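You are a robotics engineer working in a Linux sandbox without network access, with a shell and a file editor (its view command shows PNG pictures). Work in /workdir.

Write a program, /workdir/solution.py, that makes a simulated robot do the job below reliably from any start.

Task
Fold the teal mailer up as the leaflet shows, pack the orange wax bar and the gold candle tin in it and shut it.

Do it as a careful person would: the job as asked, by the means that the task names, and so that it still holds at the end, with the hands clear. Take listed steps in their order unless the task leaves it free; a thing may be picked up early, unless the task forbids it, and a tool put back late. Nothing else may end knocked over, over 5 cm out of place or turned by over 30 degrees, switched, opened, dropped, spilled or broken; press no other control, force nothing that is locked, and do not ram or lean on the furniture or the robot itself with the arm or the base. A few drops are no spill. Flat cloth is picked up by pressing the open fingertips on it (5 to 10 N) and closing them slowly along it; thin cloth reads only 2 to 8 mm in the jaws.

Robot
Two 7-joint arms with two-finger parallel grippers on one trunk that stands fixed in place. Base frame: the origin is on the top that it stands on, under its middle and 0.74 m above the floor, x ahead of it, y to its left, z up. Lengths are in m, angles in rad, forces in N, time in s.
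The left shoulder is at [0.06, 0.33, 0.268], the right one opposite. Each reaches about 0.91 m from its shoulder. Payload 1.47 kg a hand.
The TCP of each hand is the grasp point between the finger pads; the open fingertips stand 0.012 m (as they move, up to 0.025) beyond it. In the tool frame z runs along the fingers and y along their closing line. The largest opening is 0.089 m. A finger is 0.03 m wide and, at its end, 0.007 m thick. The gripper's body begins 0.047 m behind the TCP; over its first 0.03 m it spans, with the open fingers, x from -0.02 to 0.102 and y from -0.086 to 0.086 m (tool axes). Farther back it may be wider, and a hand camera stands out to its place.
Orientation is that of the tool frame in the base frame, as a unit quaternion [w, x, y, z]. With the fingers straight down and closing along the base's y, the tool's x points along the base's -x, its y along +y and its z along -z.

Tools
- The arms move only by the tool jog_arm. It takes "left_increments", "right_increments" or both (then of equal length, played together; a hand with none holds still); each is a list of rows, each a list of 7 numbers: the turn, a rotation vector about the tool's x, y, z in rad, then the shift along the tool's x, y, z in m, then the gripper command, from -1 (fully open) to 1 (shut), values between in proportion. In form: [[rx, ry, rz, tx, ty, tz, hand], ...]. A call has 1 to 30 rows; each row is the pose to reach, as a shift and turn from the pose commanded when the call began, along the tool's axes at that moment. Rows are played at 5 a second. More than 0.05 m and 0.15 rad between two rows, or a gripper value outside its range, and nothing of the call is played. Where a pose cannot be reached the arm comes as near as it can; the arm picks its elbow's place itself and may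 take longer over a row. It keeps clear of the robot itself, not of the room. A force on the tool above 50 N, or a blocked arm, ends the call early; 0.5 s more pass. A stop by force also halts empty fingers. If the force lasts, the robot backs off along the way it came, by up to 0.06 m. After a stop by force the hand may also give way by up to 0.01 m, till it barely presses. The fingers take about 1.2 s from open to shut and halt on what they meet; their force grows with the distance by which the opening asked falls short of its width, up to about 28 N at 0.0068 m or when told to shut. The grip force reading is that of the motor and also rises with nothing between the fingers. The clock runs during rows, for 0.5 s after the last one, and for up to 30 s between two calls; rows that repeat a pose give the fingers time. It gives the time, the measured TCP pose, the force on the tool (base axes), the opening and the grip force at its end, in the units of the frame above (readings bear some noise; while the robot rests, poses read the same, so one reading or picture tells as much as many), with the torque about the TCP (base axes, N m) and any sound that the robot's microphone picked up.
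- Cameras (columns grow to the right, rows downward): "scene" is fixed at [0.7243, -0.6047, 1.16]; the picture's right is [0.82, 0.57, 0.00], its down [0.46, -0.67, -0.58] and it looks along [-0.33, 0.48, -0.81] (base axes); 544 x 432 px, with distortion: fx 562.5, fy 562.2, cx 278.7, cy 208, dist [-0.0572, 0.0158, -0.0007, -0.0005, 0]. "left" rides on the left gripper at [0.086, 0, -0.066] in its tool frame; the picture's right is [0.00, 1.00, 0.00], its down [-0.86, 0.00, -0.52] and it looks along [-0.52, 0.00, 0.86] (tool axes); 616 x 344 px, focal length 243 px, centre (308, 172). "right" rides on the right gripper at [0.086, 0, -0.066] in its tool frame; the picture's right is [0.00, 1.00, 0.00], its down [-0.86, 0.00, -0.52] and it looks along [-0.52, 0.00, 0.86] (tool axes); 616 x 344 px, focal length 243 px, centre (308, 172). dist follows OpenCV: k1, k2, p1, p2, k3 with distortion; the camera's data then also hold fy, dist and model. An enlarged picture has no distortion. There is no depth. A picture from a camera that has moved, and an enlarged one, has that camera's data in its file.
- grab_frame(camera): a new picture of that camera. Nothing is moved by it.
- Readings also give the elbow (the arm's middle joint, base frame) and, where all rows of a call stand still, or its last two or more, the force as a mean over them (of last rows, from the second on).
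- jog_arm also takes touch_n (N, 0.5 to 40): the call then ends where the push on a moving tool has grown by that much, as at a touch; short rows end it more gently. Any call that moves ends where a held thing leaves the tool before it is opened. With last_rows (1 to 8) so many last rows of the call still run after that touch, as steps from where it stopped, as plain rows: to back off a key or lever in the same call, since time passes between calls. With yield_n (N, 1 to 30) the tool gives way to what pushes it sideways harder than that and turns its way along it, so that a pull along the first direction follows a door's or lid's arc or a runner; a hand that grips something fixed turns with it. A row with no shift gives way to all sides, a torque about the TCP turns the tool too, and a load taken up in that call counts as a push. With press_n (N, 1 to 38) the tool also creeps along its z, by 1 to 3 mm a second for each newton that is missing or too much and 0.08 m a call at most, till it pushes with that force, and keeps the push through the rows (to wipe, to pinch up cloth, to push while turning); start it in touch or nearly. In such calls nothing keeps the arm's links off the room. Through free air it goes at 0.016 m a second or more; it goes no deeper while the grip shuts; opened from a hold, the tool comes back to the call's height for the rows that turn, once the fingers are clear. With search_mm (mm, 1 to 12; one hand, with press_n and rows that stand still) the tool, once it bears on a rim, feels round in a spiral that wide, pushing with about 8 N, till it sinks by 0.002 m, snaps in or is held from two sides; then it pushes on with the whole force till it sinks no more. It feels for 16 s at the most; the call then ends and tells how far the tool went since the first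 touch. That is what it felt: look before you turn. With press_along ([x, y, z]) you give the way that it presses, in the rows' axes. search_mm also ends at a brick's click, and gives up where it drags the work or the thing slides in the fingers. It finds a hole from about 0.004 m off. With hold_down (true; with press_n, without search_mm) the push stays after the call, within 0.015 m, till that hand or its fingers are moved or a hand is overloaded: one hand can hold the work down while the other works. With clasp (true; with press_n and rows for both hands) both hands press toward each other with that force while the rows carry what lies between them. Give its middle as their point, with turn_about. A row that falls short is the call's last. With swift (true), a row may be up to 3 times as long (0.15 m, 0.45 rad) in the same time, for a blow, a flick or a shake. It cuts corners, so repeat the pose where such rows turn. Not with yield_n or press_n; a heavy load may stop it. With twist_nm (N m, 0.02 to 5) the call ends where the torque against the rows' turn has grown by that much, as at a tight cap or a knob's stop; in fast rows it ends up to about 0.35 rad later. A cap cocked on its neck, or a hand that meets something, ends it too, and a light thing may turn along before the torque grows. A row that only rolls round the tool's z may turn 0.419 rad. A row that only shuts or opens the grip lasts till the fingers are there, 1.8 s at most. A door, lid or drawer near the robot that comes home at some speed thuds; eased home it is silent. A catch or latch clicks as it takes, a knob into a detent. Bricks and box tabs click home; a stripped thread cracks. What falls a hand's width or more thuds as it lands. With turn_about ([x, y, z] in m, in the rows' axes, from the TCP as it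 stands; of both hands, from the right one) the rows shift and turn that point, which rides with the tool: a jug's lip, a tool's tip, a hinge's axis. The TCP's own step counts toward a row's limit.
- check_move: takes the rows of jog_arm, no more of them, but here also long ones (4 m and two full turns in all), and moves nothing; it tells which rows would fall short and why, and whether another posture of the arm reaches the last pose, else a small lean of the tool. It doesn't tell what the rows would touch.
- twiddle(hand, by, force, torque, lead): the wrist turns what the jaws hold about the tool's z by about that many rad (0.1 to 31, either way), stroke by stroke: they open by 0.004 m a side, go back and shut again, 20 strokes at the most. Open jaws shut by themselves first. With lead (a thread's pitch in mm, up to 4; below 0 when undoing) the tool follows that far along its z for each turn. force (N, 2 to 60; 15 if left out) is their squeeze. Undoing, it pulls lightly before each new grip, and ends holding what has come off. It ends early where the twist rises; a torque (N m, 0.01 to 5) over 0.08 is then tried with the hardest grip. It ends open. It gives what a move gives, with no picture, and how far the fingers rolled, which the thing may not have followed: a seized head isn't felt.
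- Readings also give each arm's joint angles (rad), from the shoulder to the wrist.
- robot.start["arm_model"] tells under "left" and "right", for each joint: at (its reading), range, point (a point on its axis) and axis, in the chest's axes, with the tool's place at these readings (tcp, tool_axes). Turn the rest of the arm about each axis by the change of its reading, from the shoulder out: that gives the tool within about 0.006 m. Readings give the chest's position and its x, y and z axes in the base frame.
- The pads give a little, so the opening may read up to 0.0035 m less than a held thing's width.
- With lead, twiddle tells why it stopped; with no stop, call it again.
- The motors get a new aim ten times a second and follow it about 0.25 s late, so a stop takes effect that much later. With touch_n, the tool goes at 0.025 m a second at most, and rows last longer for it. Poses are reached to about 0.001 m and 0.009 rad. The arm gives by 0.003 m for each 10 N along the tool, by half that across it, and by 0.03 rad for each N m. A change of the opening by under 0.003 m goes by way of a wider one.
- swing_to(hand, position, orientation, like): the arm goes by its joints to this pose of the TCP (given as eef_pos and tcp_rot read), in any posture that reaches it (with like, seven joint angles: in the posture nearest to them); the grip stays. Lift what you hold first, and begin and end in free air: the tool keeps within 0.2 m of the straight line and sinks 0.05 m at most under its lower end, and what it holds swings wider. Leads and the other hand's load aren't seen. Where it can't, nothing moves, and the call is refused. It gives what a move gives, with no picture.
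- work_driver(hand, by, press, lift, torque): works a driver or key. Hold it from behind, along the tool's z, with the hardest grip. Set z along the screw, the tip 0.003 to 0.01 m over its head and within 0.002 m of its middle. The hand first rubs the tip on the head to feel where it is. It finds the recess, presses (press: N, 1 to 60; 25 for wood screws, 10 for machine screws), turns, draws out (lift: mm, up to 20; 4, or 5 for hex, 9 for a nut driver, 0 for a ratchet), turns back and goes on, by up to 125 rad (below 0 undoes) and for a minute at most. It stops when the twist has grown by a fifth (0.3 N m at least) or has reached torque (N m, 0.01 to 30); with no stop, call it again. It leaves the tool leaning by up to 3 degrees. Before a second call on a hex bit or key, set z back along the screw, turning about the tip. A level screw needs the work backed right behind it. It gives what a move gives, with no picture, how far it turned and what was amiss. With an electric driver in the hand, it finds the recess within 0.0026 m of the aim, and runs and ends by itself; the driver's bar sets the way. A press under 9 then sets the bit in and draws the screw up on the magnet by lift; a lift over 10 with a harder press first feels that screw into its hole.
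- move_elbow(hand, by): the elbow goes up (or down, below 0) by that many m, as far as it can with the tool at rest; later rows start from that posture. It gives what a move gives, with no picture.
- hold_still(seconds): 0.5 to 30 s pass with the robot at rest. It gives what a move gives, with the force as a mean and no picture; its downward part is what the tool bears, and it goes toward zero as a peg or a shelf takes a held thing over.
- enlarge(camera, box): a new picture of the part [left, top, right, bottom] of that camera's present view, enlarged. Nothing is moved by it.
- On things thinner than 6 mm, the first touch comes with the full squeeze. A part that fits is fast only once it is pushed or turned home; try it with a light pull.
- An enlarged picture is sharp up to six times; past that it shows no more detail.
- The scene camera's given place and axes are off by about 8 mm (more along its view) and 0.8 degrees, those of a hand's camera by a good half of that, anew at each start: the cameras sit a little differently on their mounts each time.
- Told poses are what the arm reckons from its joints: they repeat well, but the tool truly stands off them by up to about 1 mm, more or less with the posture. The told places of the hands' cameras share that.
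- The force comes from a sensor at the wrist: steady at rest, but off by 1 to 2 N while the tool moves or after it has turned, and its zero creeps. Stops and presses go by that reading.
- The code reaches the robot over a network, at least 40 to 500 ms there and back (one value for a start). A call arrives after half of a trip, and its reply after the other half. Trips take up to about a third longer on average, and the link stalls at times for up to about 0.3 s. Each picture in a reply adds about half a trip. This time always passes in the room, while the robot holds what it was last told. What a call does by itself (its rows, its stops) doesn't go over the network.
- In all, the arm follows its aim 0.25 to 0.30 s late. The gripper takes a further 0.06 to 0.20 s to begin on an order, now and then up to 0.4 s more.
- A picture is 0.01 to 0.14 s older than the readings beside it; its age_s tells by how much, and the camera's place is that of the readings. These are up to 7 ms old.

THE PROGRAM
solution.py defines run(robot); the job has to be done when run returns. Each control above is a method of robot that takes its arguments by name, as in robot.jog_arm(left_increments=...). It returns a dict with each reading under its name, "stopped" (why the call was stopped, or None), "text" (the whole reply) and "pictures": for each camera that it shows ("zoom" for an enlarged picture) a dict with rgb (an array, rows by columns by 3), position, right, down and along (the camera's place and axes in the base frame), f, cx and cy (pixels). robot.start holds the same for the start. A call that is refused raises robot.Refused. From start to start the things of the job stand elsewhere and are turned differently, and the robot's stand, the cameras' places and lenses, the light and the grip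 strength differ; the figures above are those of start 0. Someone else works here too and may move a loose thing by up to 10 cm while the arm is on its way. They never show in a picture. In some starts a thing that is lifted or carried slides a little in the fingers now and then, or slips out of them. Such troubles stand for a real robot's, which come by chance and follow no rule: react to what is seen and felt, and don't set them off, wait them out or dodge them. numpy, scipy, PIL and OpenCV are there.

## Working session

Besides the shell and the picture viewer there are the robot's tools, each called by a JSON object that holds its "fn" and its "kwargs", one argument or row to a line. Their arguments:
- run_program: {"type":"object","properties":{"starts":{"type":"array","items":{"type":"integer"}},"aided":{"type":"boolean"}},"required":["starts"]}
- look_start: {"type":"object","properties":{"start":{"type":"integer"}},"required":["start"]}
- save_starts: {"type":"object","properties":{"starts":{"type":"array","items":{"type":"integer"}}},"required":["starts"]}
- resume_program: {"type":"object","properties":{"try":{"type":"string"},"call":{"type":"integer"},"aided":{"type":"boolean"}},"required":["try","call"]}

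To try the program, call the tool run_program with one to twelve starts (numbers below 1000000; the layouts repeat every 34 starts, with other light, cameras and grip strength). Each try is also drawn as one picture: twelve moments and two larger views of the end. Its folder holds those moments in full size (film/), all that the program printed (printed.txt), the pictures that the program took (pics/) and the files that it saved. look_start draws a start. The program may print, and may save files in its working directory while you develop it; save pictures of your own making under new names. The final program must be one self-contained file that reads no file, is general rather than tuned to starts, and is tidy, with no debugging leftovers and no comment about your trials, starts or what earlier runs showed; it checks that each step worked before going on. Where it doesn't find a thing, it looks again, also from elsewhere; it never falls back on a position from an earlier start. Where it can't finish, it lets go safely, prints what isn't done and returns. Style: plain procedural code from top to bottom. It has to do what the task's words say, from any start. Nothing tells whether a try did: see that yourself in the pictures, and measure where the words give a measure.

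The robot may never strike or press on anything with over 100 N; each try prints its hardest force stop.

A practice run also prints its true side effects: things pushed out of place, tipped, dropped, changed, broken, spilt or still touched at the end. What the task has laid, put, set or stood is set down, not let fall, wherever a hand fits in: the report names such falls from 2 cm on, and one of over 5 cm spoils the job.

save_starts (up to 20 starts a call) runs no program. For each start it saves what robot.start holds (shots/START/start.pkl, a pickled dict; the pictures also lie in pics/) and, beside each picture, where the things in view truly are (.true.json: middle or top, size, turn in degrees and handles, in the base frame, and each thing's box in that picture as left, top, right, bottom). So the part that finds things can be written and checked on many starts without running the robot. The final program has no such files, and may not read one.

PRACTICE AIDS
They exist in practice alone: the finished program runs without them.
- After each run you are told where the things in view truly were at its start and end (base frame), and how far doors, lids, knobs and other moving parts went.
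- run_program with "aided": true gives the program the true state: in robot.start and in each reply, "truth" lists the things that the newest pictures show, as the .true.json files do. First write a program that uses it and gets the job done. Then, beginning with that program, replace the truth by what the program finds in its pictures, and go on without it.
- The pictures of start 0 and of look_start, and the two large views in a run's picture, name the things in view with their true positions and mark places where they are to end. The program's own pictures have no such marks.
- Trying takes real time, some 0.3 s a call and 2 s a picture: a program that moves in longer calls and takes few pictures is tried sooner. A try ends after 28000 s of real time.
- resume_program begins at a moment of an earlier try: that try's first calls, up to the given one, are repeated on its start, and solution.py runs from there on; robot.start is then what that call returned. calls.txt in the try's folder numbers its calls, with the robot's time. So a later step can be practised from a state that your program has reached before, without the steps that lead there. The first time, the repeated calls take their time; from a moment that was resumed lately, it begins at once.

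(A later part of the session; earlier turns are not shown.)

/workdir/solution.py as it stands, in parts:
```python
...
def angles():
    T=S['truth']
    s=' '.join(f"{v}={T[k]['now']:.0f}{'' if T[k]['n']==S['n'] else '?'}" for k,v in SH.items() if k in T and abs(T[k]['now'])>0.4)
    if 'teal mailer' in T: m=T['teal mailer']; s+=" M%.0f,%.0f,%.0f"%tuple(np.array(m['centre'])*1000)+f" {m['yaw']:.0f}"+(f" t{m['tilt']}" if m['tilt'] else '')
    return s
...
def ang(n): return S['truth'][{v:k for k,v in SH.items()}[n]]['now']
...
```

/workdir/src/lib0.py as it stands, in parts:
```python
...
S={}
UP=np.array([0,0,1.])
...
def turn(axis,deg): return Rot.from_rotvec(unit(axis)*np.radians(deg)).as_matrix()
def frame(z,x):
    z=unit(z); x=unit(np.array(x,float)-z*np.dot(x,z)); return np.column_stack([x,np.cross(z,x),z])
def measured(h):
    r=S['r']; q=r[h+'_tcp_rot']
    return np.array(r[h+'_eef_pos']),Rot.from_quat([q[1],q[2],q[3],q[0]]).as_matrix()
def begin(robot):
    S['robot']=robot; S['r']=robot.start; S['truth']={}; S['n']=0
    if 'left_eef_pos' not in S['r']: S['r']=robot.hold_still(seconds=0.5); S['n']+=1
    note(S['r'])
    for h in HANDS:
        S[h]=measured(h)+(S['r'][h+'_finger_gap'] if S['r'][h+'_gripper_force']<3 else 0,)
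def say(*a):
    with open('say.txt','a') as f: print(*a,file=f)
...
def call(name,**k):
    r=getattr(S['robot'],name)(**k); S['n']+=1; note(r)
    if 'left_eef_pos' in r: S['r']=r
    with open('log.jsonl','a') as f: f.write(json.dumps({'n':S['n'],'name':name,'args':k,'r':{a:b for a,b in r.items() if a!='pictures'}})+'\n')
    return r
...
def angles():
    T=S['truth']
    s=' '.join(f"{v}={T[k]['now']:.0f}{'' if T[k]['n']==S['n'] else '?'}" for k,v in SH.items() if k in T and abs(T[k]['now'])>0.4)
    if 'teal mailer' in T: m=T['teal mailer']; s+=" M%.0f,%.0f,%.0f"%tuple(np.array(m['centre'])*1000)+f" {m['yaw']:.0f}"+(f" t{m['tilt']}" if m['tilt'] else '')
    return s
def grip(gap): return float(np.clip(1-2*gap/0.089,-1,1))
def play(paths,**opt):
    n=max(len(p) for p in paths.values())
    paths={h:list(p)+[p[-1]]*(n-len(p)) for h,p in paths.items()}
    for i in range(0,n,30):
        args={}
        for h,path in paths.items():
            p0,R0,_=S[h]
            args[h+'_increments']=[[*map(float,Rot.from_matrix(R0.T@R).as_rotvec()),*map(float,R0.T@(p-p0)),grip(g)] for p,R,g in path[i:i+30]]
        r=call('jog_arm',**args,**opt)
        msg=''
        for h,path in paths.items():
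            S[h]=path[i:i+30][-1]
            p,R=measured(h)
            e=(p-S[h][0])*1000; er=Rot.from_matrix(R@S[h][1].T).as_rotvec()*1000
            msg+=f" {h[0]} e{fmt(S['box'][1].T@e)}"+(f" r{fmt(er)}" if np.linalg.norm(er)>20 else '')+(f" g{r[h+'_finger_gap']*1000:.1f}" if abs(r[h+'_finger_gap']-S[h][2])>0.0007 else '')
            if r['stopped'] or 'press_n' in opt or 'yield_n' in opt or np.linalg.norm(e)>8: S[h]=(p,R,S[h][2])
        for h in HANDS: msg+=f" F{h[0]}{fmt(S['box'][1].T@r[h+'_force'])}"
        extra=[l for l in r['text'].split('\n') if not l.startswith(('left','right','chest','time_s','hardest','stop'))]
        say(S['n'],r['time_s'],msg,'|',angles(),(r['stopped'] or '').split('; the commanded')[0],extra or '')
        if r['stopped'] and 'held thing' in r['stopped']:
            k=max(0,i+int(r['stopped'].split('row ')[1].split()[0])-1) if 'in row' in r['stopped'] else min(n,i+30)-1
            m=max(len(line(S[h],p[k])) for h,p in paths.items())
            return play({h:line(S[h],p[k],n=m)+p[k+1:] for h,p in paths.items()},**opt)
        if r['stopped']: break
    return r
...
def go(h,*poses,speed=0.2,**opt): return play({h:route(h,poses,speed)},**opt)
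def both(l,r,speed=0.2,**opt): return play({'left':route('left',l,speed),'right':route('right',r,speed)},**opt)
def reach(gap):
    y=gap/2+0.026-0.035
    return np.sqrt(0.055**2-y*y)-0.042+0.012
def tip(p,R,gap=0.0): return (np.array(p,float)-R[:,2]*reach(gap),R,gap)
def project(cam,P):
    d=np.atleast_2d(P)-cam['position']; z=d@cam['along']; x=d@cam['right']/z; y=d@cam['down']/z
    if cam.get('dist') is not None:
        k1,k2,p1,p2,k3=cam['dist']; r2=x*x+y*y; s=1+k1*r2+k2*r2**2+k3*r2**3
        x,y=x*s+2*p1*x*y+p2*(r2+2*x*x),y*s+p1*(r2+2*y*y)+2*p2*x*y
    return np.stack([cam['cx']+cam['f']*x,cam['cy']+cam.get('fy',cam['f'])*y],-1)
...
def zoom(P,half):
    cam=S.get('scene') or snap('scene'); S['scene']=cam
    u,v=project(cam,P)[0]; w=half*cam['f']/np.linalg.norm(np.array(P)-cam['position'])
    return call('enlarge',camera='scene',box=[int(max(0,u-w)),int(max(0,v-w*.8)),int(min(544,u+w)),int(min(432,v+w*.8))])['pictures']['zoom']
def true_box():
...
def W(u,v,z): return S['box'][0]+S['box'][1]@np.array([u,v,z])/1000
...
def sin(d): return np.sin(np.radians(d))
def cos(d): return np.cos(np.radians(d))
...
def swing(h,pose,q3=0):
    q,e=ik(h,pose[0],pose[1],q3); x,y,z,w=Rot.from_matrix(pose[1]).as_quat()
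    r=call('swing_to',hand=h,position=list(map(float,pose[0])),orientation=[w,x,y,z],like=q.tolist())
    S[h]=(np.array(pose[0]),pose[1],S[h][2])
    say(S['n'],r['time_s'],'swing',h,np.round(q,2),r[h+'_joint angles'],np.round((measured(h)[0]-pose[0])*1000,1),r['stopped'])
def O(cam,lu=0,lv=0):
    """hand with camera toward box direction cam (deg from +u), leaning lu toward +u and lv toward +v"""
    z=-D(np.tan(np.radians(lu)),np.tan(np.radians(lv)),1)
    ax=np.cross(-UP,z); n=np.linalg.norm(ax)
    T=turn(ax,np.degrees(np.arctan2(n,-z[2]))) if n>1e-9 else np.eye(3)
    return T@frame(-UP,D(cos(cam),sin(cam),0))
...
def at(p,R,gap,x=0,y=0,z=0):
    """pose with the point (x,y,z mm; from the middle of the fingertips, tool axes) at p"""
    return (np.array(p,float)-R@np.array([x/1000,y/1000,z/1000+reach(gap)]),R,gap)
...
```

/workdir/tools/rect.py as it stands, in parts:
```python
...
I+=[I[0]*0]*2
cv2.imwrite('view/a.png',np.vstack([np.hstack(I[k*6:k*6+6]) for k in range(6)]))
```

```bash
cd /workdir && tools/s 200
```

```text
/workdir/runs/020_start5
01:16:34
1 78.1  l e(2.7 2.4 -7.1) Fl(-0.6 0.7 -0.4) Fr(1.3 -1.0 -0.4) | F=40 rfe=1 rbe=1 lt=1 rt=1 rw=1 M326,-39,2 84  
2 80.0  l e(0.1 -0.5 0.6) Fl(-0.2 0.8 -0.8) Fr(1.1 -0.7 -0.5) | F=40 rfe=1 rbe=1 lt=1? rt=1 rw=1 M326,-39,2 84  
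3 82.2  l e(0.1 -1.6 8.2) g61.6 Fl(3.5 5.2 19.6) Fr(1.1 -0.5 -0.6) | F=40 rfe=1 rbe=1 lt=1? rt=1 rw=1 M326,-39,2 84  
4 86.7  r e(-0.4 -2.2 1.1) Fl(3.9 5.3 19.7) Fr(0.9 -5.4 -1.6) | F=105 B=1 rfe=1 rbe=1 lt=1 rt=1 rw=1 M326,-40,3 84 t1  
F=106 B=1 rfe=1 rbe=1 lt=1 rt=1 rw=1 M326,-40,3 84 t1 [4.6, -0.2, -1.5]
F=106 B=1 rfe=1 rbe=1 lt=1 rt=1 rw=1 M326,-40,3 84 t1 [4.2, -0.3, -1.4]
7 110.3  r e(-0.1 -0.3 0.6) Fl(3.6 5.0 19.1) Fr(1.2 -0.8 -0.4) | F=62 rfe=1 rbe=1 lt=1? rt=1 rw=1 M326,-40,2 84  
8 113.9  r e(-0.3 -1.6 0.9) Fl(3.2 5.0 19.2) Fr(0.9 -3.5 -0.1) | F=107 rfe=1 rbe=1 lt=1 rt=1 rw=1 M326,-40,2 84  
F=107 rfe=1 rbe=1 lt=1 rt=1 rw=1 M326,-40,2 84 [4.0, 0.2, -0.1]
F=107 rfe=1 rbe=1 lt=1 rt=1 rw=1 M326,-40,2 84 [3.7, 0.3, -0.2]
F=107 rfe=1 rbe=1 lt=1 rt=1 rw=1 M326,-40,2 84 [3.6, 0.1, -0.1]
12 148.2  r e(-0.1 0.3 -0.2) Fl(2.7 4.6 19.4) Fr(1.2 -0.1 -0.9) | F=62 rfe=1 rbe=1 lt=1? rt=1 rw=1 M326,-40,2 84  
13 151.7  r e(-0.3 -1.1 0.9) Fl(2.4 4.6 19.4) Fr(0.1 -3.7 0.7) | F=107 rfe=1 rbe=1 lt=1 rt=1 rw=1 M326,-40,2 84  
F=107 rfe=1 rbe=1 lt=1 rt=0 rw=1 M326,-40,2 84 [3.6, -0.1, 0.4]
F=107 rfe=1 rbe=1 lt=1 rt=0 rw=1 M326,-40,2 84 [3.9, -0.3, 0.4]
16 215.4  r e(-0.2 -0.4 0.1) Fl(1.9 4.1 18.8) Fr(1.1 -0.9 -1.2) | F=63 rfe=1 rbe=1 lt=1? rt=0 rw=1 M326,-40,2 84  
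17 218.9  r e(-0.3 -1.6 1.0) Fl(2.4 4.3 18.8) Fr(1.0 -4.3 -0.5) | F=107 rfe=1 rbe=1 lt=1 rt=0 rw=1 M326,-41,2 84  
F=107 rfe=1 rbe=1 lt=1 rt=0 rw=1 M326,-41,2 84 [4.3, -0.2, 0.1]
F=107 rfe=1 rbe=1 lt=1 rt=0 rw=1 M326,-41,2 84 [4.4, -0.3, 0.1]
F=107 rfe=1 rbe=1 lt=1 rt=0 rw=1 M326,-41,2 84 [4.2, -0.4, 0.1]
F=107 rfe=1 rbe=1 lt=1 rw=1 M326,-41,2 84 [4.1, -0.1, 0.2]
22 343.9  r e(0.0 0.1 -0.2) Fl(1.4 4.3 18.1) Fr(0.9 -1.0 -0.6) | F=63 rfe=1 rbe=1 lt=1? rw=1 M326,-41,2 84  
F=63 rfe=1 rbe=1 lt=1? rw=1 M326,-41,2 84 [1.1, 1.0, -1.2]
```

```bash
cd /workdir && grep -h -o '"stopped": "[^"]*"' runs/*/log.jsonl | sed 's/[0-9.-]\+/N/g' | sort | uniq -c | sort -rn | head; python - <<'EOF'
import json,glob
for f in sorted(glob.glob('runs/*/log.jsonl')):
    for l in open(f):
        d=json.loads(l)
        if d['name']=='check_move': print(f,d['r']['text'][:400])
        s=d['r'].get('stopped')
        if s and 'held' not in s: print(f,d['n'],s[:250],d['r']['left_joint angles'],d['r']['left_eef_pos'],d['r']['left_force'])
EOF
grep -h -i -B1 -A3 "short\|reach" runs/00*/printed.txt | head -30
```

```text
      3 "stopped": "stopped in row N (left hand): the held thing left the tool; the commanded pose is now the measured one"
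      2 "stopped": "stopped in row N (right hand): the force on the tool changed by as much as was asked; the commanded pose now lies on the row's line, as far along as the tool got"
      1 "stopped": "stopped in row N (right hand): the held thing left the tool; the commanded pose is now the measured one"
      1 "stopped": "stopped (left hand): the arm was blocked; the commanded pose is now the measured one"
runs/006_start5/log.jsonl every row is in reach
runs/006_start5/log.jsonl right hand would fall short: row 1 (row 1: the arm would meet the robot's body; short by 0.118 m and 0.0 rad; no clear posture reaches the last pose from here)
runs/006_start5/log.jsonl 4 stopped in row 7 (right hand): the force on the tool changed by as much as was asked; the commanded pose now lies on the row's line, as far along as the tool got [-1.052, -0.632, 0.745, 2.096, 0.412, 1.541, 2.717] [0.4166, 0.3342, 0.3411] [-0.2, 0.1, -0.5]
runs/007_start5/log.jsonl 2 stopped (left hand): the arm was blocked; the commanded pose is now the measured one [0.457, -0.553, 0.133, 2.758, 0.627, 0.792, 0.246] [0.3075, 0.0924, 0.1835] [-0.6, 0.1, -1.3]
runs/007_start5/log.jsonl 6 stopped in row 5 (right hand): the force on the tool changed by as much as was asked; the commanded pose now lies on the row's line, as far along as the tool got [0.757, 0.049, 0.283, 2.724, 1.58, 0.227, -0.564] [0.2531, 0.0313, 0.0265] [-0.4, 0.1, 0.6]
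```

```bash
cd /workdir && cat > src/e11.py <<'EOF'
def chk(h,poses,tag):
    p0,R0,_=S[h]
    rows=[[*map(float,Rot.from_matrix(R0.T@R).as_rotvec()),*map(float,R0.T@(p-p0)),grip(g)] for p,R,g in poses]
    r=call('check_move',**{h+'_increments':rows}); say(h,tag,r['text'].replace('hand would fall short: ','').replace('\n',' ')[:230])
def run(robot):
    begin(robot); S['box']=(np.zeros(3),turn(UP,90))
    swing('left',(np.array([0.45,0.2,0.2]),O(-90),0.089))
    swing('right',(np.array([0.45,-0.2,0.2]),O(-90),0.089))
    both([(np.array([0.45,0.2,0.2]),O(-90),0)]*6,[(np.array([0.45,-0.2,0.2]),O(-90),0)]*6)
    for cam in (-90,-180,0):
        for lu,lv in ((0,0),(0,30),(0,45),(-30,0),(20,30),(0,-30)):
            R=O(cam,lu,lv)
            chk('right',[tip([0.42,-0.13,0.05],R),tip([-0.05,-0.13,0.05],R)],f'y-.13 cam{cam} lu{lu} lv{lv}')
    for cam in (-90,-180):
        for lu,lv in ((0,0),(-30,0),(-45,0),(0,-20),(-30,-20)):
            R=O(cam,lu,lv)
            chk('right',[tip([0.45,-0.3,0.005],R),tip([0.1,-0.3,0.005],R)],f'y-.30 cam{cam} lu{lu} lv{lv}')
    R=frame([0,0.857,-0.515],[0,-0.515,-0.857])
    go('right',(np.array([0.45,-0.2,0.3]),O(-180),0),(np.array([0.45,-0.12,0.32]),R,0))
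    for cam,g in ((-90,0),(0,0),(0,0.089),(0,0.045)):
        go('left',*[(np.array([0.45,0.2,0.2]),O(cam),g)]*6)
        c=call('enlarge',camera='right',box=[208,72,408,272])['pictures']['zoom']
        pickle.dump((c,measured('left'),g),open(f'hand{cam}_{g}.pkl','wb'))
EOF
cat src/lib0.py src/e11.py > solution.py
```

```text
(no output)
```

{"fn": "run_program", "kwargs": {
  "starts": [5],
  "aided": true
}}

```text
start 5: the program ran to its end; ended at 33 s after 40 calls; force stops 0; side effects: none; picture: runs/021_start5/film.png
truly, at the start (base frame, m): teal mailer middle [0.247, -0.039, 0.002], turned 86.0 degrees; orange wax bar middle [0.118, 0.197, 0.009], turned -126.0 degrees; teal mailer inside top [0.243, -0.039, 0.003], turned 86.0 degrees; gold candle tin middle [0.239, 0.288, 0.01], turned 115.0 degrees; teal mailer front wall middle [0.335, -0.045, 0.002], turned to 0.0 degrees (shut 90.0, open 0.0); teal mailer left front ear middle [0.326, -0.165, 0.002], turned to -0.0 degrees (shut 90.0, open 0.0); teal mailer right front ear middle [0.342, 0.075, 0.002], turned to -0.0 degrees (shut 90.0, open 0.0); teal mailer left outer wall middle [0.239, -0.169, 0.002], turned to 0.0 degrees (shut 90.0, open 0.0); teal mailer left wall top middle [0.236, -0.204, 0.002], turned to 0.0 degrees (shut 90.0, open 0.0); teal mailer right outer wall middle [0.256, 0.09, 0.002], turned to -0.0 degrees (shut 90.0, open 0.0); teal mailer left inner wall middle [0.234, -0.238, 0.002], turned to 0.0 degrees (shut 90.0, open 0.0); teal mailer right wall top middle [0.258, 0.125, 0.002], turned to 0.0 degrees (shut 90.0, open 0.0); teal mailer back wall middle [0.159, -0.034, 0.002], turned to -0.0 degrees (shut 90.0, open 0.0); teal mailer right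 inner wall middle [0.26, 0.159, 0.002], turned to 0.0 degrees (shut 90.0, open 0.0); teal mailer left back ear middle [0.153, -0.153, 0.002], turned to 0.0 degrees (shut 90.0, open 0.0); teal mailer right back ear middle [0.169, 0.086, 0.002], turned to 0.0 degrees (shut 90.0, open 0.0)
truly, at the end (base frame, m): teal mailer middle [0.247, -0.039, 0.002], turned 86.0 degrees; orange wax bar middle [0.118, 0.197, 0.009], turned -126.0 degrees; teal mailer inside top [0.243, -0.039, 0.003], turned 86.0 degrees; gold candle tin middle [0.239, 0.288, 0.01], turned 115.0 degrees; teal mailer right front ear middle [0.342, 0.075, 0.002], turned to -0.0 degrees (shut 90.0, open 0.0); teal mailer right inner wall middle [0.26, 0.159, 0.002], turned to 0.0 degrees (shut 90.0, open 0.0); teal mailer right wall top middle [0.258, 0.125, 0.002], turned to 0.0 degrees (shut 90.0, open 0.0); teal mailer right outer wall middle [0.256, 0.09, 0.002], turned to -0.0 degrees (shut 90.0, open 0.0); teal mailer front wall middle [0.335, -0.045, 0.002], turned to 0.0 degrees (shut 90.0, open 0.0); teal mailer left front ear middle [0.326, -0.165, 0.002], turned to -0.0 degrees (shut 90.0, open 0.0); teal mailer right back ear middle [0.169, 0.086, 0.002], turned to 0.0 degrees (shut 90.0, open 0.0); teal mailer left outer wall middle [0.239, -0.169, 0.002], turned to 0.0 degrees (shut 90.0, open 0.0); teal mailer left wall top middle [0.236, -0.204, 0.002], turned to 0.0 degrees (shut 90.0, open 0.0); teal mailer left inner wall middle [0.234, -0.238, 0.002], turned to 0.0 degrees (shut 90.0, open 0.0); teal mailer back wall middle [0.159, -0.034, 0.002], turned to -0.0 degrees (shut 90.0, open 0.0); teal mailer right lid wing middle [0.08, 0.082, 0.002], turned to 0.0 degrees (shut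 90.0, open 0.0)
truly, parts that move: teal mailer front wall turns from 90 (shut) to 0 (open) degrees: 0 at the start, 0 to 0 on the way, 0 at the end; teal mailer left front ear turns from 90 (shut) to 0 (open) degrees: -0 at the start, -0 to -0 on the way, -0 at the end; teal mailer right front ear turns from 90 (shut) to 0 (open) degrees: -0 at the start, -0 to -0 on the way, -0 at the end; teal mailer left outer wall turns from 90 (shut) to 0 (open) degrees: 0 at the start, 0 to 0 on the way, 0 at the end; teal mailer left wall top turns from 90 (shut) to 0 (open) degrees: 0 at the start, 0 to 0 on the way, 0 at the end; teal mailer right outer wall turns from 90 (shut) to 0 (open) degrees: -0 at the start, -0 to -0 on the way, -0 at the end; teal mailer left inner wall turns from 90 (shut) to 0 (open) degrees: 0 at the start, 0 to 0 on the way, 0 at the end; teal mailer right wall top turns from 90 (shut) to 0 (open) degrees: 0 at the start, 0 to 0 on the way, 0 at the end
```

```bash
cd /workdir && tools/s 260
```

```text
/workdir/runs/021_start5
01:21:13
1 3.5 swing left [ 0.32 -0.16  0.    2.3  -0.    1.    0.32] [0.293, -0.161, 0.03, 2.3, 0.002, 1.002, 0.318] [-0.2 -0.5 -0.2] None
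2 7.7 swing right [ 0.32 -0.16  0.    2.3   0.    1.    0.32] [0.295, -0.161, 0.024, 2.3, 0.009, 1.002, 0.312] [ 0.   0.2 -0.2] None
3 10.8  l e(-0.3 0.2 -0.2) r e(0.4 0.1 -0.4) Fl(-0.2 0.5 -0.5) Fr(3.8 -1.7 -0.6) |  M247,-39,2 86  
right y-.13 cam-90 lu0 lv0 every row is in reach
right y-.13 cam-90 lu0 lv30 every row is in reach
right y-.13 cam-90 lu0 lv45 every row is in reach
right y-.13 cam-90 lu-30 lv0 right row 2 (row 2: the arm would meet the robot's body; short by 0.281 m and 0.0 rad; no clear posture reaches the last pose from here; it does with the tool turned by [0.262, 0.0, 0.0] rad about the base axes)
right y-.13 cam-90 lu20 lv30 right row 2 (row 2: the arm would meet the robot's body; short by 0.173 m and 0.0 rad; another posture of the arm reaches the last pose)
right y-.13 cam-90 lu0 lv-30 every row is in reach
right y-.13 cam-180 lu0 lv0 right row 2 (row 2: the arm would meet the robot's body; short by 0.056 m and 0.0 rad; another posture of the arm reaches the last pose)
right y-.13 cam-180 lu0 lv30 right row 2 (row 2: the arm would meet the robot's body; short by 0.385 m and 0.0 rad; another posture of the arm reaches the last pose)
right y-.13 cam-180 lu0 lv45 every row is in reach
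right y-.13 cam-180 lu-30 lv0 right row 2 (row 2: the arm would meet the robot's body; short by 0.306 m and 0.0 rad; no clear posture reaches the last pose from here; it does with the tool turned by [0.0, -0.227, -0.122] rad about the base axes)
right y-.13 cam-180 lu20 lv30 right row 2 (row 2: the arm would meet the robot's body; short by 0.173 m and 0.0 rad; another posture of the arm reaches the last pose)
right y-.13 cam-180 lu0 lv-30 right row 2 (row 2: the arm would meet the robot's body; short by 0.021 m and 0.0 rad; another posture of the arm reaches the last pose)
right y-.13 cam0 lu0 lv0 every row is in reach
right y-.13 cam0 lu0 lv30 every row is in reach
right y-.13 cam0 lu0 lv45 every row is in reach
right y-.13 cam0 lu-30 lv0 right row 2 (row 2: the arm would meet the robot's body; short by 0.281 m and 0.0 rad; another posture of the arm reaches the last pose)
right y-.13 cam0 lu20 lv30 right row 2 (row 2: the arm would meet the robot's body; short by 0.173 m and 0.0 rad; another posture of the arm reaches the last pose)
right y-.13 cam0 lu0 lv-30 every row is in reach
right y-.30 cam-90 lu0 lv0 right row 2 (row 2: joint 4 at its end (1 is at the shoulder); short by 0.14 m and 0.0 rad; no clear posture reaches the last pose from here)
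right y-.30 cam-90 lu-30 lv0 right row 2 (row 2: joint 4 at its end (1 is at the shoulder); short by 0.096 m and 0.0 rad; no clear posture reaches the last pose from here)
right y-.30 cam-90 lu-45 lv0 right row 2 (row 2: the arm would meet the robot's body; short by 0.09 m and 0.0 rad; no clear posture reaches the last pose from here)
right y-.30 cam-90 lu0 lv-20 right row 2 (row 2: the arm would meet the robot's body; short by 0.048 m and 0.0 rad; no clear posture reaches the last pose from here)
right y-.30 cam-90 lu-30 lv-20 right row 2 (row 2: joint 4 at its end (1 is at the shoulder); short by 0.053 m and 0.0 rad; no clear posture reaches the last pose from here)
right y-.30 cam-180 lu0 lv0 right row 2 (row 2: the arm would meet the robot's body; short by 0.154 m and 0.0 rad; no clear posture reaches the last pose from here)
right y-.30 cam-180 lu-30 lv0 right row 2 (row 2: joint 4 at its end (1 is at the shoulder); short by 0.096 m and 0.0 rad; no clear posture reaches the last pose from here)
right y-.30 cam-180 lu-45 lv0 right row 2 (row 2: the arm would meet the robot's body; short by 0.096 m and 0.0 rad; no clear posture reaches the last pose from here)
right y-.30 cam-180 lu0 lv-20 right row 2 (row 2: joint 4 at its end (1 is at the shoulder); short by 0.069 m and 0.0 rad; no clear posture reaches the last pose from here)
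right y-.30 cam-180 lu-30 lv-20 right row 2 (row 2: the arm would meet the robot's body; short by 0.075 m and 0.0 rad; no clear posture reaches the last pose from here)
32 20.4  r e(0.4 0.3 0.0) Fl(0.1 0.5 -1.0) Fr(1.3 0.2 0.0) |  M247,-39,2 86  
33 22.4  l e(-0.3 0.2 -0.2) Fl(-0.1 0.5 -1.0) Fr(1.1 0.4 0.1) |  M247,-39,2 86  
35 26.9  l e(0.0 0.0 0.1) Fl(0.1 0.7 -0.9) Fr(1.0 0.1 0.1) |  M247,-39,2 86  
37 30.3  l e(0.0 0.0 0.1) Fl(0.1 0.7 -0.9) Fr(0.9 0.0 0.0) |  M247,-39,2 86  
39 33.1  l e(0.0 0.0 0.1) Fl(0.3 0.8 -0.8) Fr(0.9 0.0 0.0) |  M247,-39,2 86  
```

```bash
cd /workdir && cat > tools/hand.py <<'EOF'
import sys,pickle,glob; sys.path.insert(0,'src')
from lib0 import *
I=[]
for f in sorted(glob.glob('runs/021*/hand*.pkl')+glob.glob('runs/021*/*/hand*.pkl')):
    c,(p,R),g=pickle.load(open(f,'rb')); im=c['rgb'][:,:,::-1].copy(); k=760/im.shape[1]; im=cv2.resize(im,None,fx=k,fy=k,interpolation=cv2.INTER_CUBIC)
    im=(255*(im/255.)**0.6).astype(np.uint8)
    ax=0 if '-90' in f else 1
    for a in range(-120,121,20):
        for z in range(-200,41,20):
            q=project(c,p+R[:,ax]*a/1000+R[:,2]*z/1000)[0]*k
            cv2.circle(im,tuple(int(x) for x in q),1,(0,255,0),-1)
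            if a==-120: cv2.putText(im,str(z),(int(q[0])-35,int(q[1])),0,0.4,(0,0,255))
            if z==40: cv2.putText(im,str(a),(int(q[0])-10,int(q[1])+12),0,0.4,(0,0,255))
    I.append(im); print(f,c['rgb'].shape)
cv2.imwrite('view/a.png',np.vstack([np.hstack(I[:2]),np.hstack(I[2:])]))
EOF
python tools/hand.py
```

```text
runs/021_start5/hand-90_0.pkl (344, 616, 3)
runs/021_start5/hand0_0.045.pkl (344, 616, 3)
runs/021_start5/hand0_0.089.pkl (344, 616, 3)
runs/021_start5/hand0_0.pkl (344, 616, 3)
```

View /workdir/view/a.png

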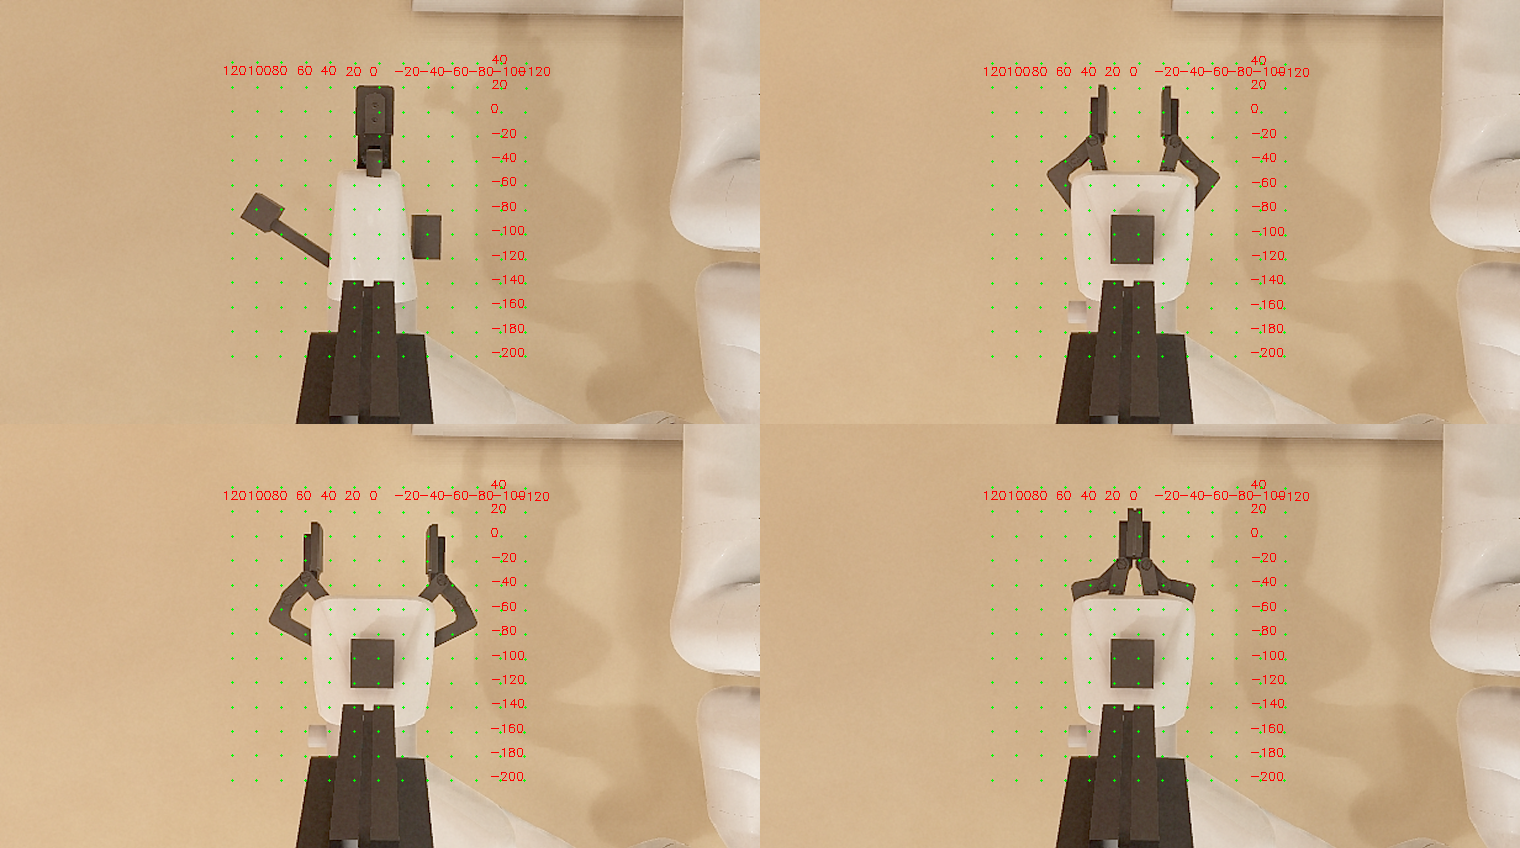

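```bash
cd /workdir && python - <<'EOF'
s=open('src/lib0.py').read()
s=s.replace("or np.linalg.norm(e)>8: S[h]","or (np.linalg.norm(e)>6 and np.linalg.norm(r[h+'_force'])<6): S[h]")
s+='''
def P(u,v,z,R,gap=0,x=0,y=0,zz=0): return at(W(u,v,z),R,gap/1000,x,y,zz)
def now(h):
    p,R,g=S[h]; return S['box'][1].T@(p+R[:,2]*reach(g)-S['box'][0])*1000
def rel(h,du=0,dv=0,dz=0,gap=None):
    u,v,z=now(h); return P(u+du,v+dv,z+dz,S[h][1],S[h][2]*1000 if gap is None else gap)
def touch(p,n,R,gap=0):
    """shut fingertip touching the face with outward normal n (box axes) near p"""
    n=np.array(n,float); m=R.T@S['box'][1]@n
    return P(*(np.array(p,float)+n*(15*abs(m[0])+6.5*abs(m[1]))),R,gap)
def wait(s): r=call('hold_still',seconds=s); say(S['n'],r['time_s'],'wait',angles())
def drag(x,y,yaw,depth=3,speed=0.1,gain=1.0):
    true_box(); c,R=S['box']
    Rl,Rr=O(-90,10),O(-90,-10)
    both([P(110,0,25,Rl)],[P(-110,0,25,Rr)])
    both([P(110,0,4-depth,Rl)],[P(-110,0,4-depth,Rr)],speed=0.03)
    a=np.degrees(np.arctan2(R[1,0],R[0,0]))
    S['box']=(c+(np.array([x,y,0])-c)*gain,turn(UP,a+(yaw-a)*gain))
    Rl,Rr=O(-90,10),O(-90,-10)
    both([P(110,0,4-depth,Rl)],[P(-110,0,4-depth,Rr)],speed=speed)
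    both([P(110,0,25,Rl)],[P(-110,0,25,Rr)]); t=S['box'][0]; true_box()
    say('drag ratio',(S['box'][0]-c)@(t-c)/((t-c)@(t-c)))
'''
open('src/lib1.py','w').write(s)
EOF
cat > src/e12.py <<'EOF'
def run(robot):
    begin(robot); true_box()
    swing('left',(np.array([0.40,0.2,0.2]),O(-90),0.089))
    swing('right',(np.array([0.40,-0.2,0.2]),O(-90),0.089))
    both([P(110,0,80,O(-90,10))],[P(-110,0,80,O(-90,-10))])
    drag(0.29,-0.05,90,depth=1.5,speed=0.03)
    drag(0.32,-0.08,90,depth=5,speed=0.03)
    drag(0.355,-0.13,90,depth=3,speed=0.2)
    drag(0.355,-0.13,90,depth=3,speed=0.1,gain=1.2)
    # front wall
    Rh=O(0,15)
    both([P(110,0,60,Rh),P(55,28,25,Rh)],[P(-110,0,60,O(-90)),P(-45,-150,40,O(-90,0,-30))])
    go('left',P(55,28,-4,Rh,0,15),speed=0.03); true_box()
    def face(a,r): return (-45,-56.5-r*cos(a)-1.5*sin(a),1.5+r*sin(a)-1.5*cos(a)),(0,-sin(a),-cos(a))
    def push(a):
        R=O(-90,0,-45)
        if a<=45: return P(*face(a,62.5)[0],R,0,-15,0,-14)
        return P(*face(a,48.5)[0],R,0,-15) if a<=120 else touch(*face(a,40),R)
    go('right',P(-45,-135,-22,O(-90,0,-45),0,-15),push(-8))
    go('right',*[push(a) for a in range(0,131,5)],speed=0.1)
    go('right',*[push(a) for a in range(135,166,5)],speed=0.05)
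    wait(6)
    go('right',*[push(a) for a in range(160,60,-10)],speed=0.1)
    both([rel('left',dz=90)],[rel('right',dv=-20,dz=80)]); true_box()
    zoom(W(0,30,30),0.3)
EOF
cat src/lib1.py src/e12.py > solution.py
```

```text
(no output)
```

{"fn": "run_program", "kwargs": {
  "starts": [5],
  "aided": true
}}

```text
start 5: the program ran to its end; ended at 60 s after 30 calls; force stops 3, the hardest at 50 N; side effects: none; picture: runs/022_start5/film.png
truly, at the start (base frame, m): teal mailer middle [0.247, -0.039, 0.002], turned 86.0 degrees; orange wax bar middle [0.118, 0.197, 0.009], turned -126.0 degrees; teal mailer inside top [0.243, -0.039, 0.003], turned 86.0 degrees; gold candle tin middle [0.239, 0.288, 0.01], turned 115.0 degrees; teal mailer front wall middle [0.335, -0.045, 0.002], turned to 0.0 degrees (shut 90.0, open 0.0); teal mailer left front ear middle [0.326, -0.165, 0.002], turned to -0.0 degrees (shut 90.0, open 0.0); teal mailer right front ear middle [0.342, 0.075, 0.002], turned to -0.0 degrees (shut 90.0, open 0.0); teal mailer left outer wall middle [0.239, -0.169, 0.002], turned to 0.0 degrees (shut 90.0, open 0.0); teal mailer left wall top middle [0.236, -0.204, 0.002], turned to 0.0 degrees (shut 90.0, open 0.0); teal mailer right outer wall middle [0.256, 0.09, 0.002], turned to -0.0 degrees (shut 90.0, open 0.0); teal mailer left inner wall middle [0.234, -0.238, 0.002], turned to 0.0 degrees (shut 90.0, open 0.0); teal mailer right wall top middle [0.258, 0.125, 0.002], turned to 0.0 degrees (shut 90.0, open 0.0); teal mailer back wall middle [0.159, -0.034, 0.002], turned to -0.0 degrees (shut 90.0, open 0.0); teal mailer right inner wall middle [0.26, 0.159, 0.002], turned to 0.0 degrees (shut 90.0, open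 0.0); teal mailer left back ear middle [0.153, -0.153, 0.002], turned to 0.0 degrees (shut 90.0, open 0.0); teal mailer right back ear middle [0.169, 0.086, 0.002], turned to 0.0 degrees (shut 90.0, open 0.0)
truly, at the end (base frame, m): teal mailer middle [0.343, -0.132, 0.002], turned 85.0 degrees; orange wax bar middle [0.118, 0.197, 0.009], turned -126.0 degrees; gold candle tin middle [0.239, 0.288, 0.01], turned 115.0 degrees; teal mailer front wall middle [0.405, -0.138, 0.032], turned to 79.2 degrees (shut 90.0, open 0.0); teal mailer right outer wall middle [0.355, -0.003, 0.002], turned to 0.0 degrees (shut 90.0, open 0.0); teal mailer back wall middle [0.255, -0.124, 0.002], turned to 0.0 degrees (shut 90.0, open 0.0); teal mailer right front ear middle [0.416, -0.019, 0.031], turned to -1.4 degrees (shut 90.0, open 0.0); teal mailer right back ear middle [0.268, -0.005, 0.002], turned to 0.1 degrees (shut 90.0, open 0.0); teal mailer left front ear middle [0.393, -0.258, 0.031], turned to -1.4 degrees (shut 90.0, open 0.0); teal mailer right wall top middle [0.358, 0.032, 0.002], turned to 0.6 degrees (shut 90.0, open 0.0); teal mailer right inner wall middle [0.362, 0.066, 0.002], turned to 0.2 degrees (shut 90.0, open 0.0); teal mailer lid middle [0.169, -0.116, 0.002], turned to -0.0 degrees (shut 90.0, open 0.0); teal mailer right lid wing middle [0.179, -0.006, 0.002], turned to 0.0 degrees (shut 90.0, open 0.0); teal mailer left outer wall middle [0.33, -0.262, 0.002], turned to 0.0 degrees (shut 90.0, open 0.0); teal mailer left back ear middle [0.245, -0.244, 0.002], turned to 0.2 degrees (shut 90.0, open 0.0); teal mailer left wall top middle [0.327, -0.296, 0.002], turned to 0.6 degrees (shut 90.0, open 0.0)
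truly, parts that move: teal mailer front wall turns from 90 (shut) to 0 (open) degrees: 0 at the start, 0 to 135.3 on the way, 79.2 at the end; teal mailer left front ear turns from 90 (shut) to 0 (open) degrees: -0 at the start, -1.8 to 0.2 on the way, -1.4 at the end; teal mailer right front ear turns from 90 (shut) to 0 (open) degrees: -0 at the start, -1.8 to 0.1 on the way, -1.4 at the end; teal mailer left outer wall turns from 90 (shut) to 0 (open) degrees: 0 at the start, 0 to 0.1 on the way, 0 at the end; teal mailer left wall top turns from 90 (shut) to 0 (open) degrees: 0 at the start, 0 to 0.7 on the way, 0.6 at the end; teal mailer right outer wall turns from 90 (shut) to 0 (open) degrees: -0 at the start, -0 to 0.3 on the way, 0 at the end; teal mailer left inner wall turns from 90 (shut) to 0 (open) degrees: 0 at the start, 0 to 0.1 on the way, 0.1 at the end; teal mailer right wall top turns from 90 (shut) to 0 (open) degrees: 0 at the start, 0 to 0.6 on the way, 0.6 at the end
```

```bash
cd /workdir && tools/s 200
```

```text
/workdir/runs/022_start5
01:24:41
1 3.5 swing left [ 0.37 -0.32  0.    2.45 -0.    1.01  0.3 ] [0.342, -0.323, 0.023, 2.452, 0.005, 1.016, 0.293] [-0.2  0.   0.5] None
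2 7.8 swing right [ 0.37 -0.32  0.    2.45  0.    1.01  0.43] [0.353, -0.323, 0.01, 2.452, 0.005, 1.014, 0.428] [0.2 0.  0. ] None
3 9.9  l e(0.5 0.3 -0.4) r e(-0.4 0.2 0.0) Fl(0.1 0.4 -1.0) Fr(4.0 -1.6 -0.4) |  M247,-39,2 86  
4 11.0  l e(0.9 0.2 0.2) r e(0.0 0.3 -0.1) Fl(0.1 1.0 -1.1) Fr(3.9 -1.1 -0.3) |  M247,-39,2 86  
5 12.5  l e(0.6 -0.3 0.9) r e(0.2 0.4 0.9) Fl(1.0 0.8 2.4) Fr(3.6 0.7 4.6) |  M247,-39,2 86  
6 15.0  l e(0.3 -0.3 1.1) r e(-0.3 0.7 0.8) Fl(0.6 -0.4 1.6) Fr(3.7 1.3 4.5) |  M272,-45,2 88  
7 15.9  l e(0.6 0.4 -0.2) r e(-0.6 0.5 -0.6) Fl(-0.5 0.6 -1.0) Fr(3.8 -1.4 -0.5) |  M272,-45,2 88  
drag ratio 0.568437402920162
8 16.8  l e(-0.5 -0.1 0.3) r e(-0.0 -0.6 -0.1) Fl(-0.1 0.5 -0.9) Fr(4.0 -1.5 -0.7) |  M272,-45,2 88  
9 18.6  l e(0.5 -0.4 4.1) r e(-0.3 -0.2 3.8) Fl(4.5 2.7 10.7) Fr(0.4 5.5 16.7) |  M272,-45,2 88  
10 20.4  l e(21.0 25.4 4.8) r e(22.2 31.4 4.6) Fl(-0.2 0.6 1.1) Fr(3.2 -1.5 2.1) |  M290,-56,2 89 stopped in row 6 (left hand): the force on the tool passed its limit at 50 N (the readings are from af
11 21.6  l e(0.1 0.3 -1.0) r e(0.1 0.6 -0.6) Fl(-0.2 1.0 -1.2) Fr(4.0 -1.4 -0.6) |  M290,-57,2 89  
drag ratio 0.35833342750273944
12 22.5  l e(0.2 0.4 -0.5) r e(-0.3 0.8 -0.6) Fl(0.2 0.6 -1.1) Fr(4.2 -1.3 -0.5) |  M290,-57,2 89  
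13 24.2  l e(-0.1 -0.0 2.3) r e(-0.2 0.4 2.1) Fl(2.3 3.2 7.6) Fr(2.7 2.9 9.4) |  M290,-57,2 89  
14 25.3  l e(63.5 55.1 2.7) r e(64.4 55.6 2.6) Fl(1.8 1.4 2.5) Fr(3.4 -2.0 0.6) | lt=1 M307,-74,2 91 stopped in row 2 (left hand): the force on the tool passed its limit at 50 N (the readings are from
15 26.6  l e(-0.0 -0.0 0.3) r e(-0.4 0.8 -0.6) Fl(-0.2 0.8 -0.9) Fr(4.1 -1.5 -0.6) | lt=1 M308,-74,2 91  
drag ratio 0.25443529143236576
16 27.7  l e(0.2 -0.5 -0.2) r e(0.2 1.1 -0.3) Fl(0.0 0.7 -1.2) Fr(3.9 -1.3 -1.0) | lt=1 M308,-74,2 91  
17 29.2  l e(-0.2 -0.5 2.5) r e(0.1 0.3 2.4) Fl(2.1 2.6 6.6) Fr(2.7 1.6 7.5) | lt=1 M308,-74,2 91  
18 31.2  l e(0.7 -0.1 2.7) r e(0.6 0.4 2.4) Fl(0.4 1.0 0.9) Fr(3.9 -1.3 2.1) | lt=1 rt=1 M351,-125,2 90 stopped in row 5 (left hand): the force on the tool passed its limit at 50 N (the readings are f
19 32.1  l e(0.2 0.7 -1.0) r e(0.8 0.3 -0.7) Fl(0.1 1.4 -1.2) Fr(4.1 -1.1 -1.0) | lt=1 rt=1 M351,-125,2 90  
drag ratio 0.7590105216028656
20 35.9  l e(-0.4 -0.2 0.2) r e(0.4 0.7 -0.3) Fl(-0.6 0.0 -0.4) Fr(2.5 -0.7 -0.7) | lt=1? rt=1 M351,-125,2 90  
21 37.6  l e(0.3 -2.1 6.7) Fl(5.4 2.5 13.0) Fr(2.8 -0.9 -0.6) | lt=1? rt=1 M352,-127,2 90  
22 39.1  r e(1.2 1.1 -0.4) Fl(5.4 2.2 13.1) Fr(1.7 -0.9 -0.6) | lt=1 rt=1 M352,-127,2 90  
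23 45.2  r e(1.2 -1.3 1.8) Fl(0.6 5.3 11.8) Fr(2.5 -3.7 1.7) | F=116 lt=1 rt=1 M342,-133,2 85  
24 47.3  r e(1.9 -2.4 4.0) Fl(0.5 5.5 11.6) Fr(1.5 -3.8 8.0) | F=135 lfe=-1 rfe=-1 lt=1 rt=1 M342,-133,2 85  
25 54.0 wait F=135 lfe=-2 rfe=-2 lt=1 rt=1 M343,-133,2 84
26 56.7  r e(0.6 1.1 -0.5) Fl(0.5 5.3 12.1) Fr(1.8 -0.9 -0.6) | F=79 lfe=-1 rfe=-1 lt=1? rt=1 M343,-133,2 84  
27 57.9  l e(-3.0 -2.5 -58.8) r e(2.6 11.1 -52.1) Fl(-1.6 -0.4 1.5) Fr(2.6 -2.1 2.1) | F=79 lfe=-1 rfe=-1 lt=1? rt=1 M343,-132,2 85 stopped in row 3 (left hand): the held thing left the tool 
28 59.1  l e(2.3 2.4 -3.7) r e(-1.5 2.1 -2.6) Fl(-0.6 0.6 -0.1) Fr(2.3 -0.9 -0.4) | F=79 lfe=-1 rfe=-1 lt=1? rt=1 M343,-132,2 85  
```

```bash
cd /workdir && cat > src/steps.py <<'EOF'
def drag(x,y,speed=0.05,depth=2.5):
    true_box(); c,R=S['box']; d=R.T@(np.array([x,y,0])-c)*1000
    slip=d*0.65; k=min(1,120/abs(slip[0]+1e-6),70/abs(slip[1]+1e-6)); a=-slip*k/2; b=a+(d+slip)*k
    Rl=O(0,0,-10)
    go('left',P(a[0],a[1],15,Rl)); go('left',P(a[0],a[1],4-depth,Rl),speed=0.03)
    go('left',P(b[0],b[1],4-depth,Rl),speed=speed); go('left',rel('left',dz=20))
    true_box(); t=R@d*k/1000*1.65
    say('drag ratio',(S['box'][0]-c)@t/(t@t))
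def front_wall():
    Rh=O(0,15,10)
    both([P(10,30,20,Rh,0,15)],[P(-22,-170,60,O(-90,0,-45))])
    go('left',P(10,30,-9,Rh,0,15),speed=0.03); true_box()
    def face(a,r): return (-22,-56.5-r*cos(a)-1.5*sin(a),1.5+r*sin(a)-1.5*cos(a)),(0,-sin(a),-cos(a))
    R=O(-90,0,-45)
    def push(a):
        if a<=45: return P(*face(a,62.5)[0],R,0,-15,0,-14)
        return P(*face(a,48.5)[0],R,0,-15) if a<=120 else touch(*face(a,44),R)
    go('right',P(-22,-135,-22,R,0,-15),push(-8))
    go('right',*[push(a) for a in range(0,131,5)],speed=0.1)
    go('right',*[push(a) for a in range(135,171,5)],speed=0.05)
    wait(6)
    go('right',*[push(a) for a in range(160,60,-10)],speed=0.1)
    both([rel('left',dz=90)],[rel('right',dv=-20,dz=80)]); true_box()
def pinch_front(h,u):
    R=O(-180 if h=='right' else 0)
    go(h,P(u,-59,85,R,36),P(u,-59,28,R,36))
    go(h,P(u,-56.5,28,R,36),P(u,-56.5,28,R,0))
def place(x,y,yaw):
    go('left',P(150,-20,150,O(0,15)))
    pinch_front('right',-35)
    S['box']=(np.array([x,y,0]),turn(UP,yaw)); R=O(-180)
    go('right',P(-35,-56.5,28,R,0),speed=0.06)
    go('right',P(-35,-56.5,28,R,36),P(-35,-56.5,28,R,36),P(-35,-56.5,110,R,36)); true_box()
def back_wall():
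    Rh=O(-90,15,-12)
    go('right',P(-120,60,130,O(-90)),P(-60,220,100,O(0)),P(-25,310,40,O(90)))
    go('left',P(20,-24,100,Rh),P(20,-24,20,Rh))
    go('left',P(20,-24,-5,Rh),speed=0.03); true_box()
    def face(a,r): return (-25,56.5+r*cos(a)+1.5*sin(a),1.5+r*sin(a)-1.5*cos(a)),(0,sin(a),-cos(a))
    def edge(a):
        return P(*face(a,227.5-2.5)[0],O(90,0,min(45,max(a,2))),0,-15,0,-np.interp(a,[10,35],[0,20]))
    go('right',P(-25,292,10,O(90,0,2),0,-15),speed=0.1)
    go('right',P(-25,292,0.5,O(90,0,2),0,-15),speed=0.03)
    go('right',edge(0),speed=0.02)
    go('right',*[edge(a) for a in range(1,11)])
    if ang('B')+ang('lid')<3: return False
    go('right',*[edge(a) for a in range(12,46,3)]); zoom(W(0,150,80),0.25)
    R=O(90,0,45)
    go('right',*[P(*face(a,np.interp(a,[45,80],[205,140]))[0],R,0,-15) for a in range(50,81,5)],speed=0.1)
    go('right',*[P(*face(a,np.interp(a,[80,95],[140,48]))[0],R,0,-15) for a in range(83,96,3)],speed=0.1); zoom(W(0,50,80),0.25)
    def push(a): return P(*face(a,48.5)[0],R,0,-15) if a<=120 else touch(*face(a,44),R)
    go('right',*[push(a) for a in range(100,131,5)],speed=0.1)
    go('right',*[push(a) for a in range(135,171,5)],speed=0.05); zoom(W(0,50,80),0.25)
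    wait(6)
    go('right',*[push(a) for a in range(160,69,-10)],speed=0.1)
    go('right',rel('right',dv=50,dz=20)); zoom(W(0,50,80),0.25)
    return True
EOF
cat > src/e13.py <<'EOF'
def run(robot):
    begin(robot); true_box()
    swing('left',(np.array([0.40,0.2,0.2]),O(-90),0.089))
    swing('right',(np.array([0.45,-0.3,0.2]),O(-90),0.089))
    go('left',P(30,0,80,O(0)))
    drag(0.355,-0.10); drag(0.355,-0.10)
    front_wall()
    place(0.355,-0.13,90)
    back_wall()
EOF
cat > tools/b <<'EOF'
#!/bin/bash
cd /workdir; cat src/lib1.py src/steps.py src/$1.py > solution.py; python -m py_compile solution.py
EOF
chmod +x tools/b; sed -i "s/abs(T\[k\]\['now'\])>0.4/abs(T[k]['now'])>1.5/" src/lib1.py; tools/b e13
```

```text
(no output)
```

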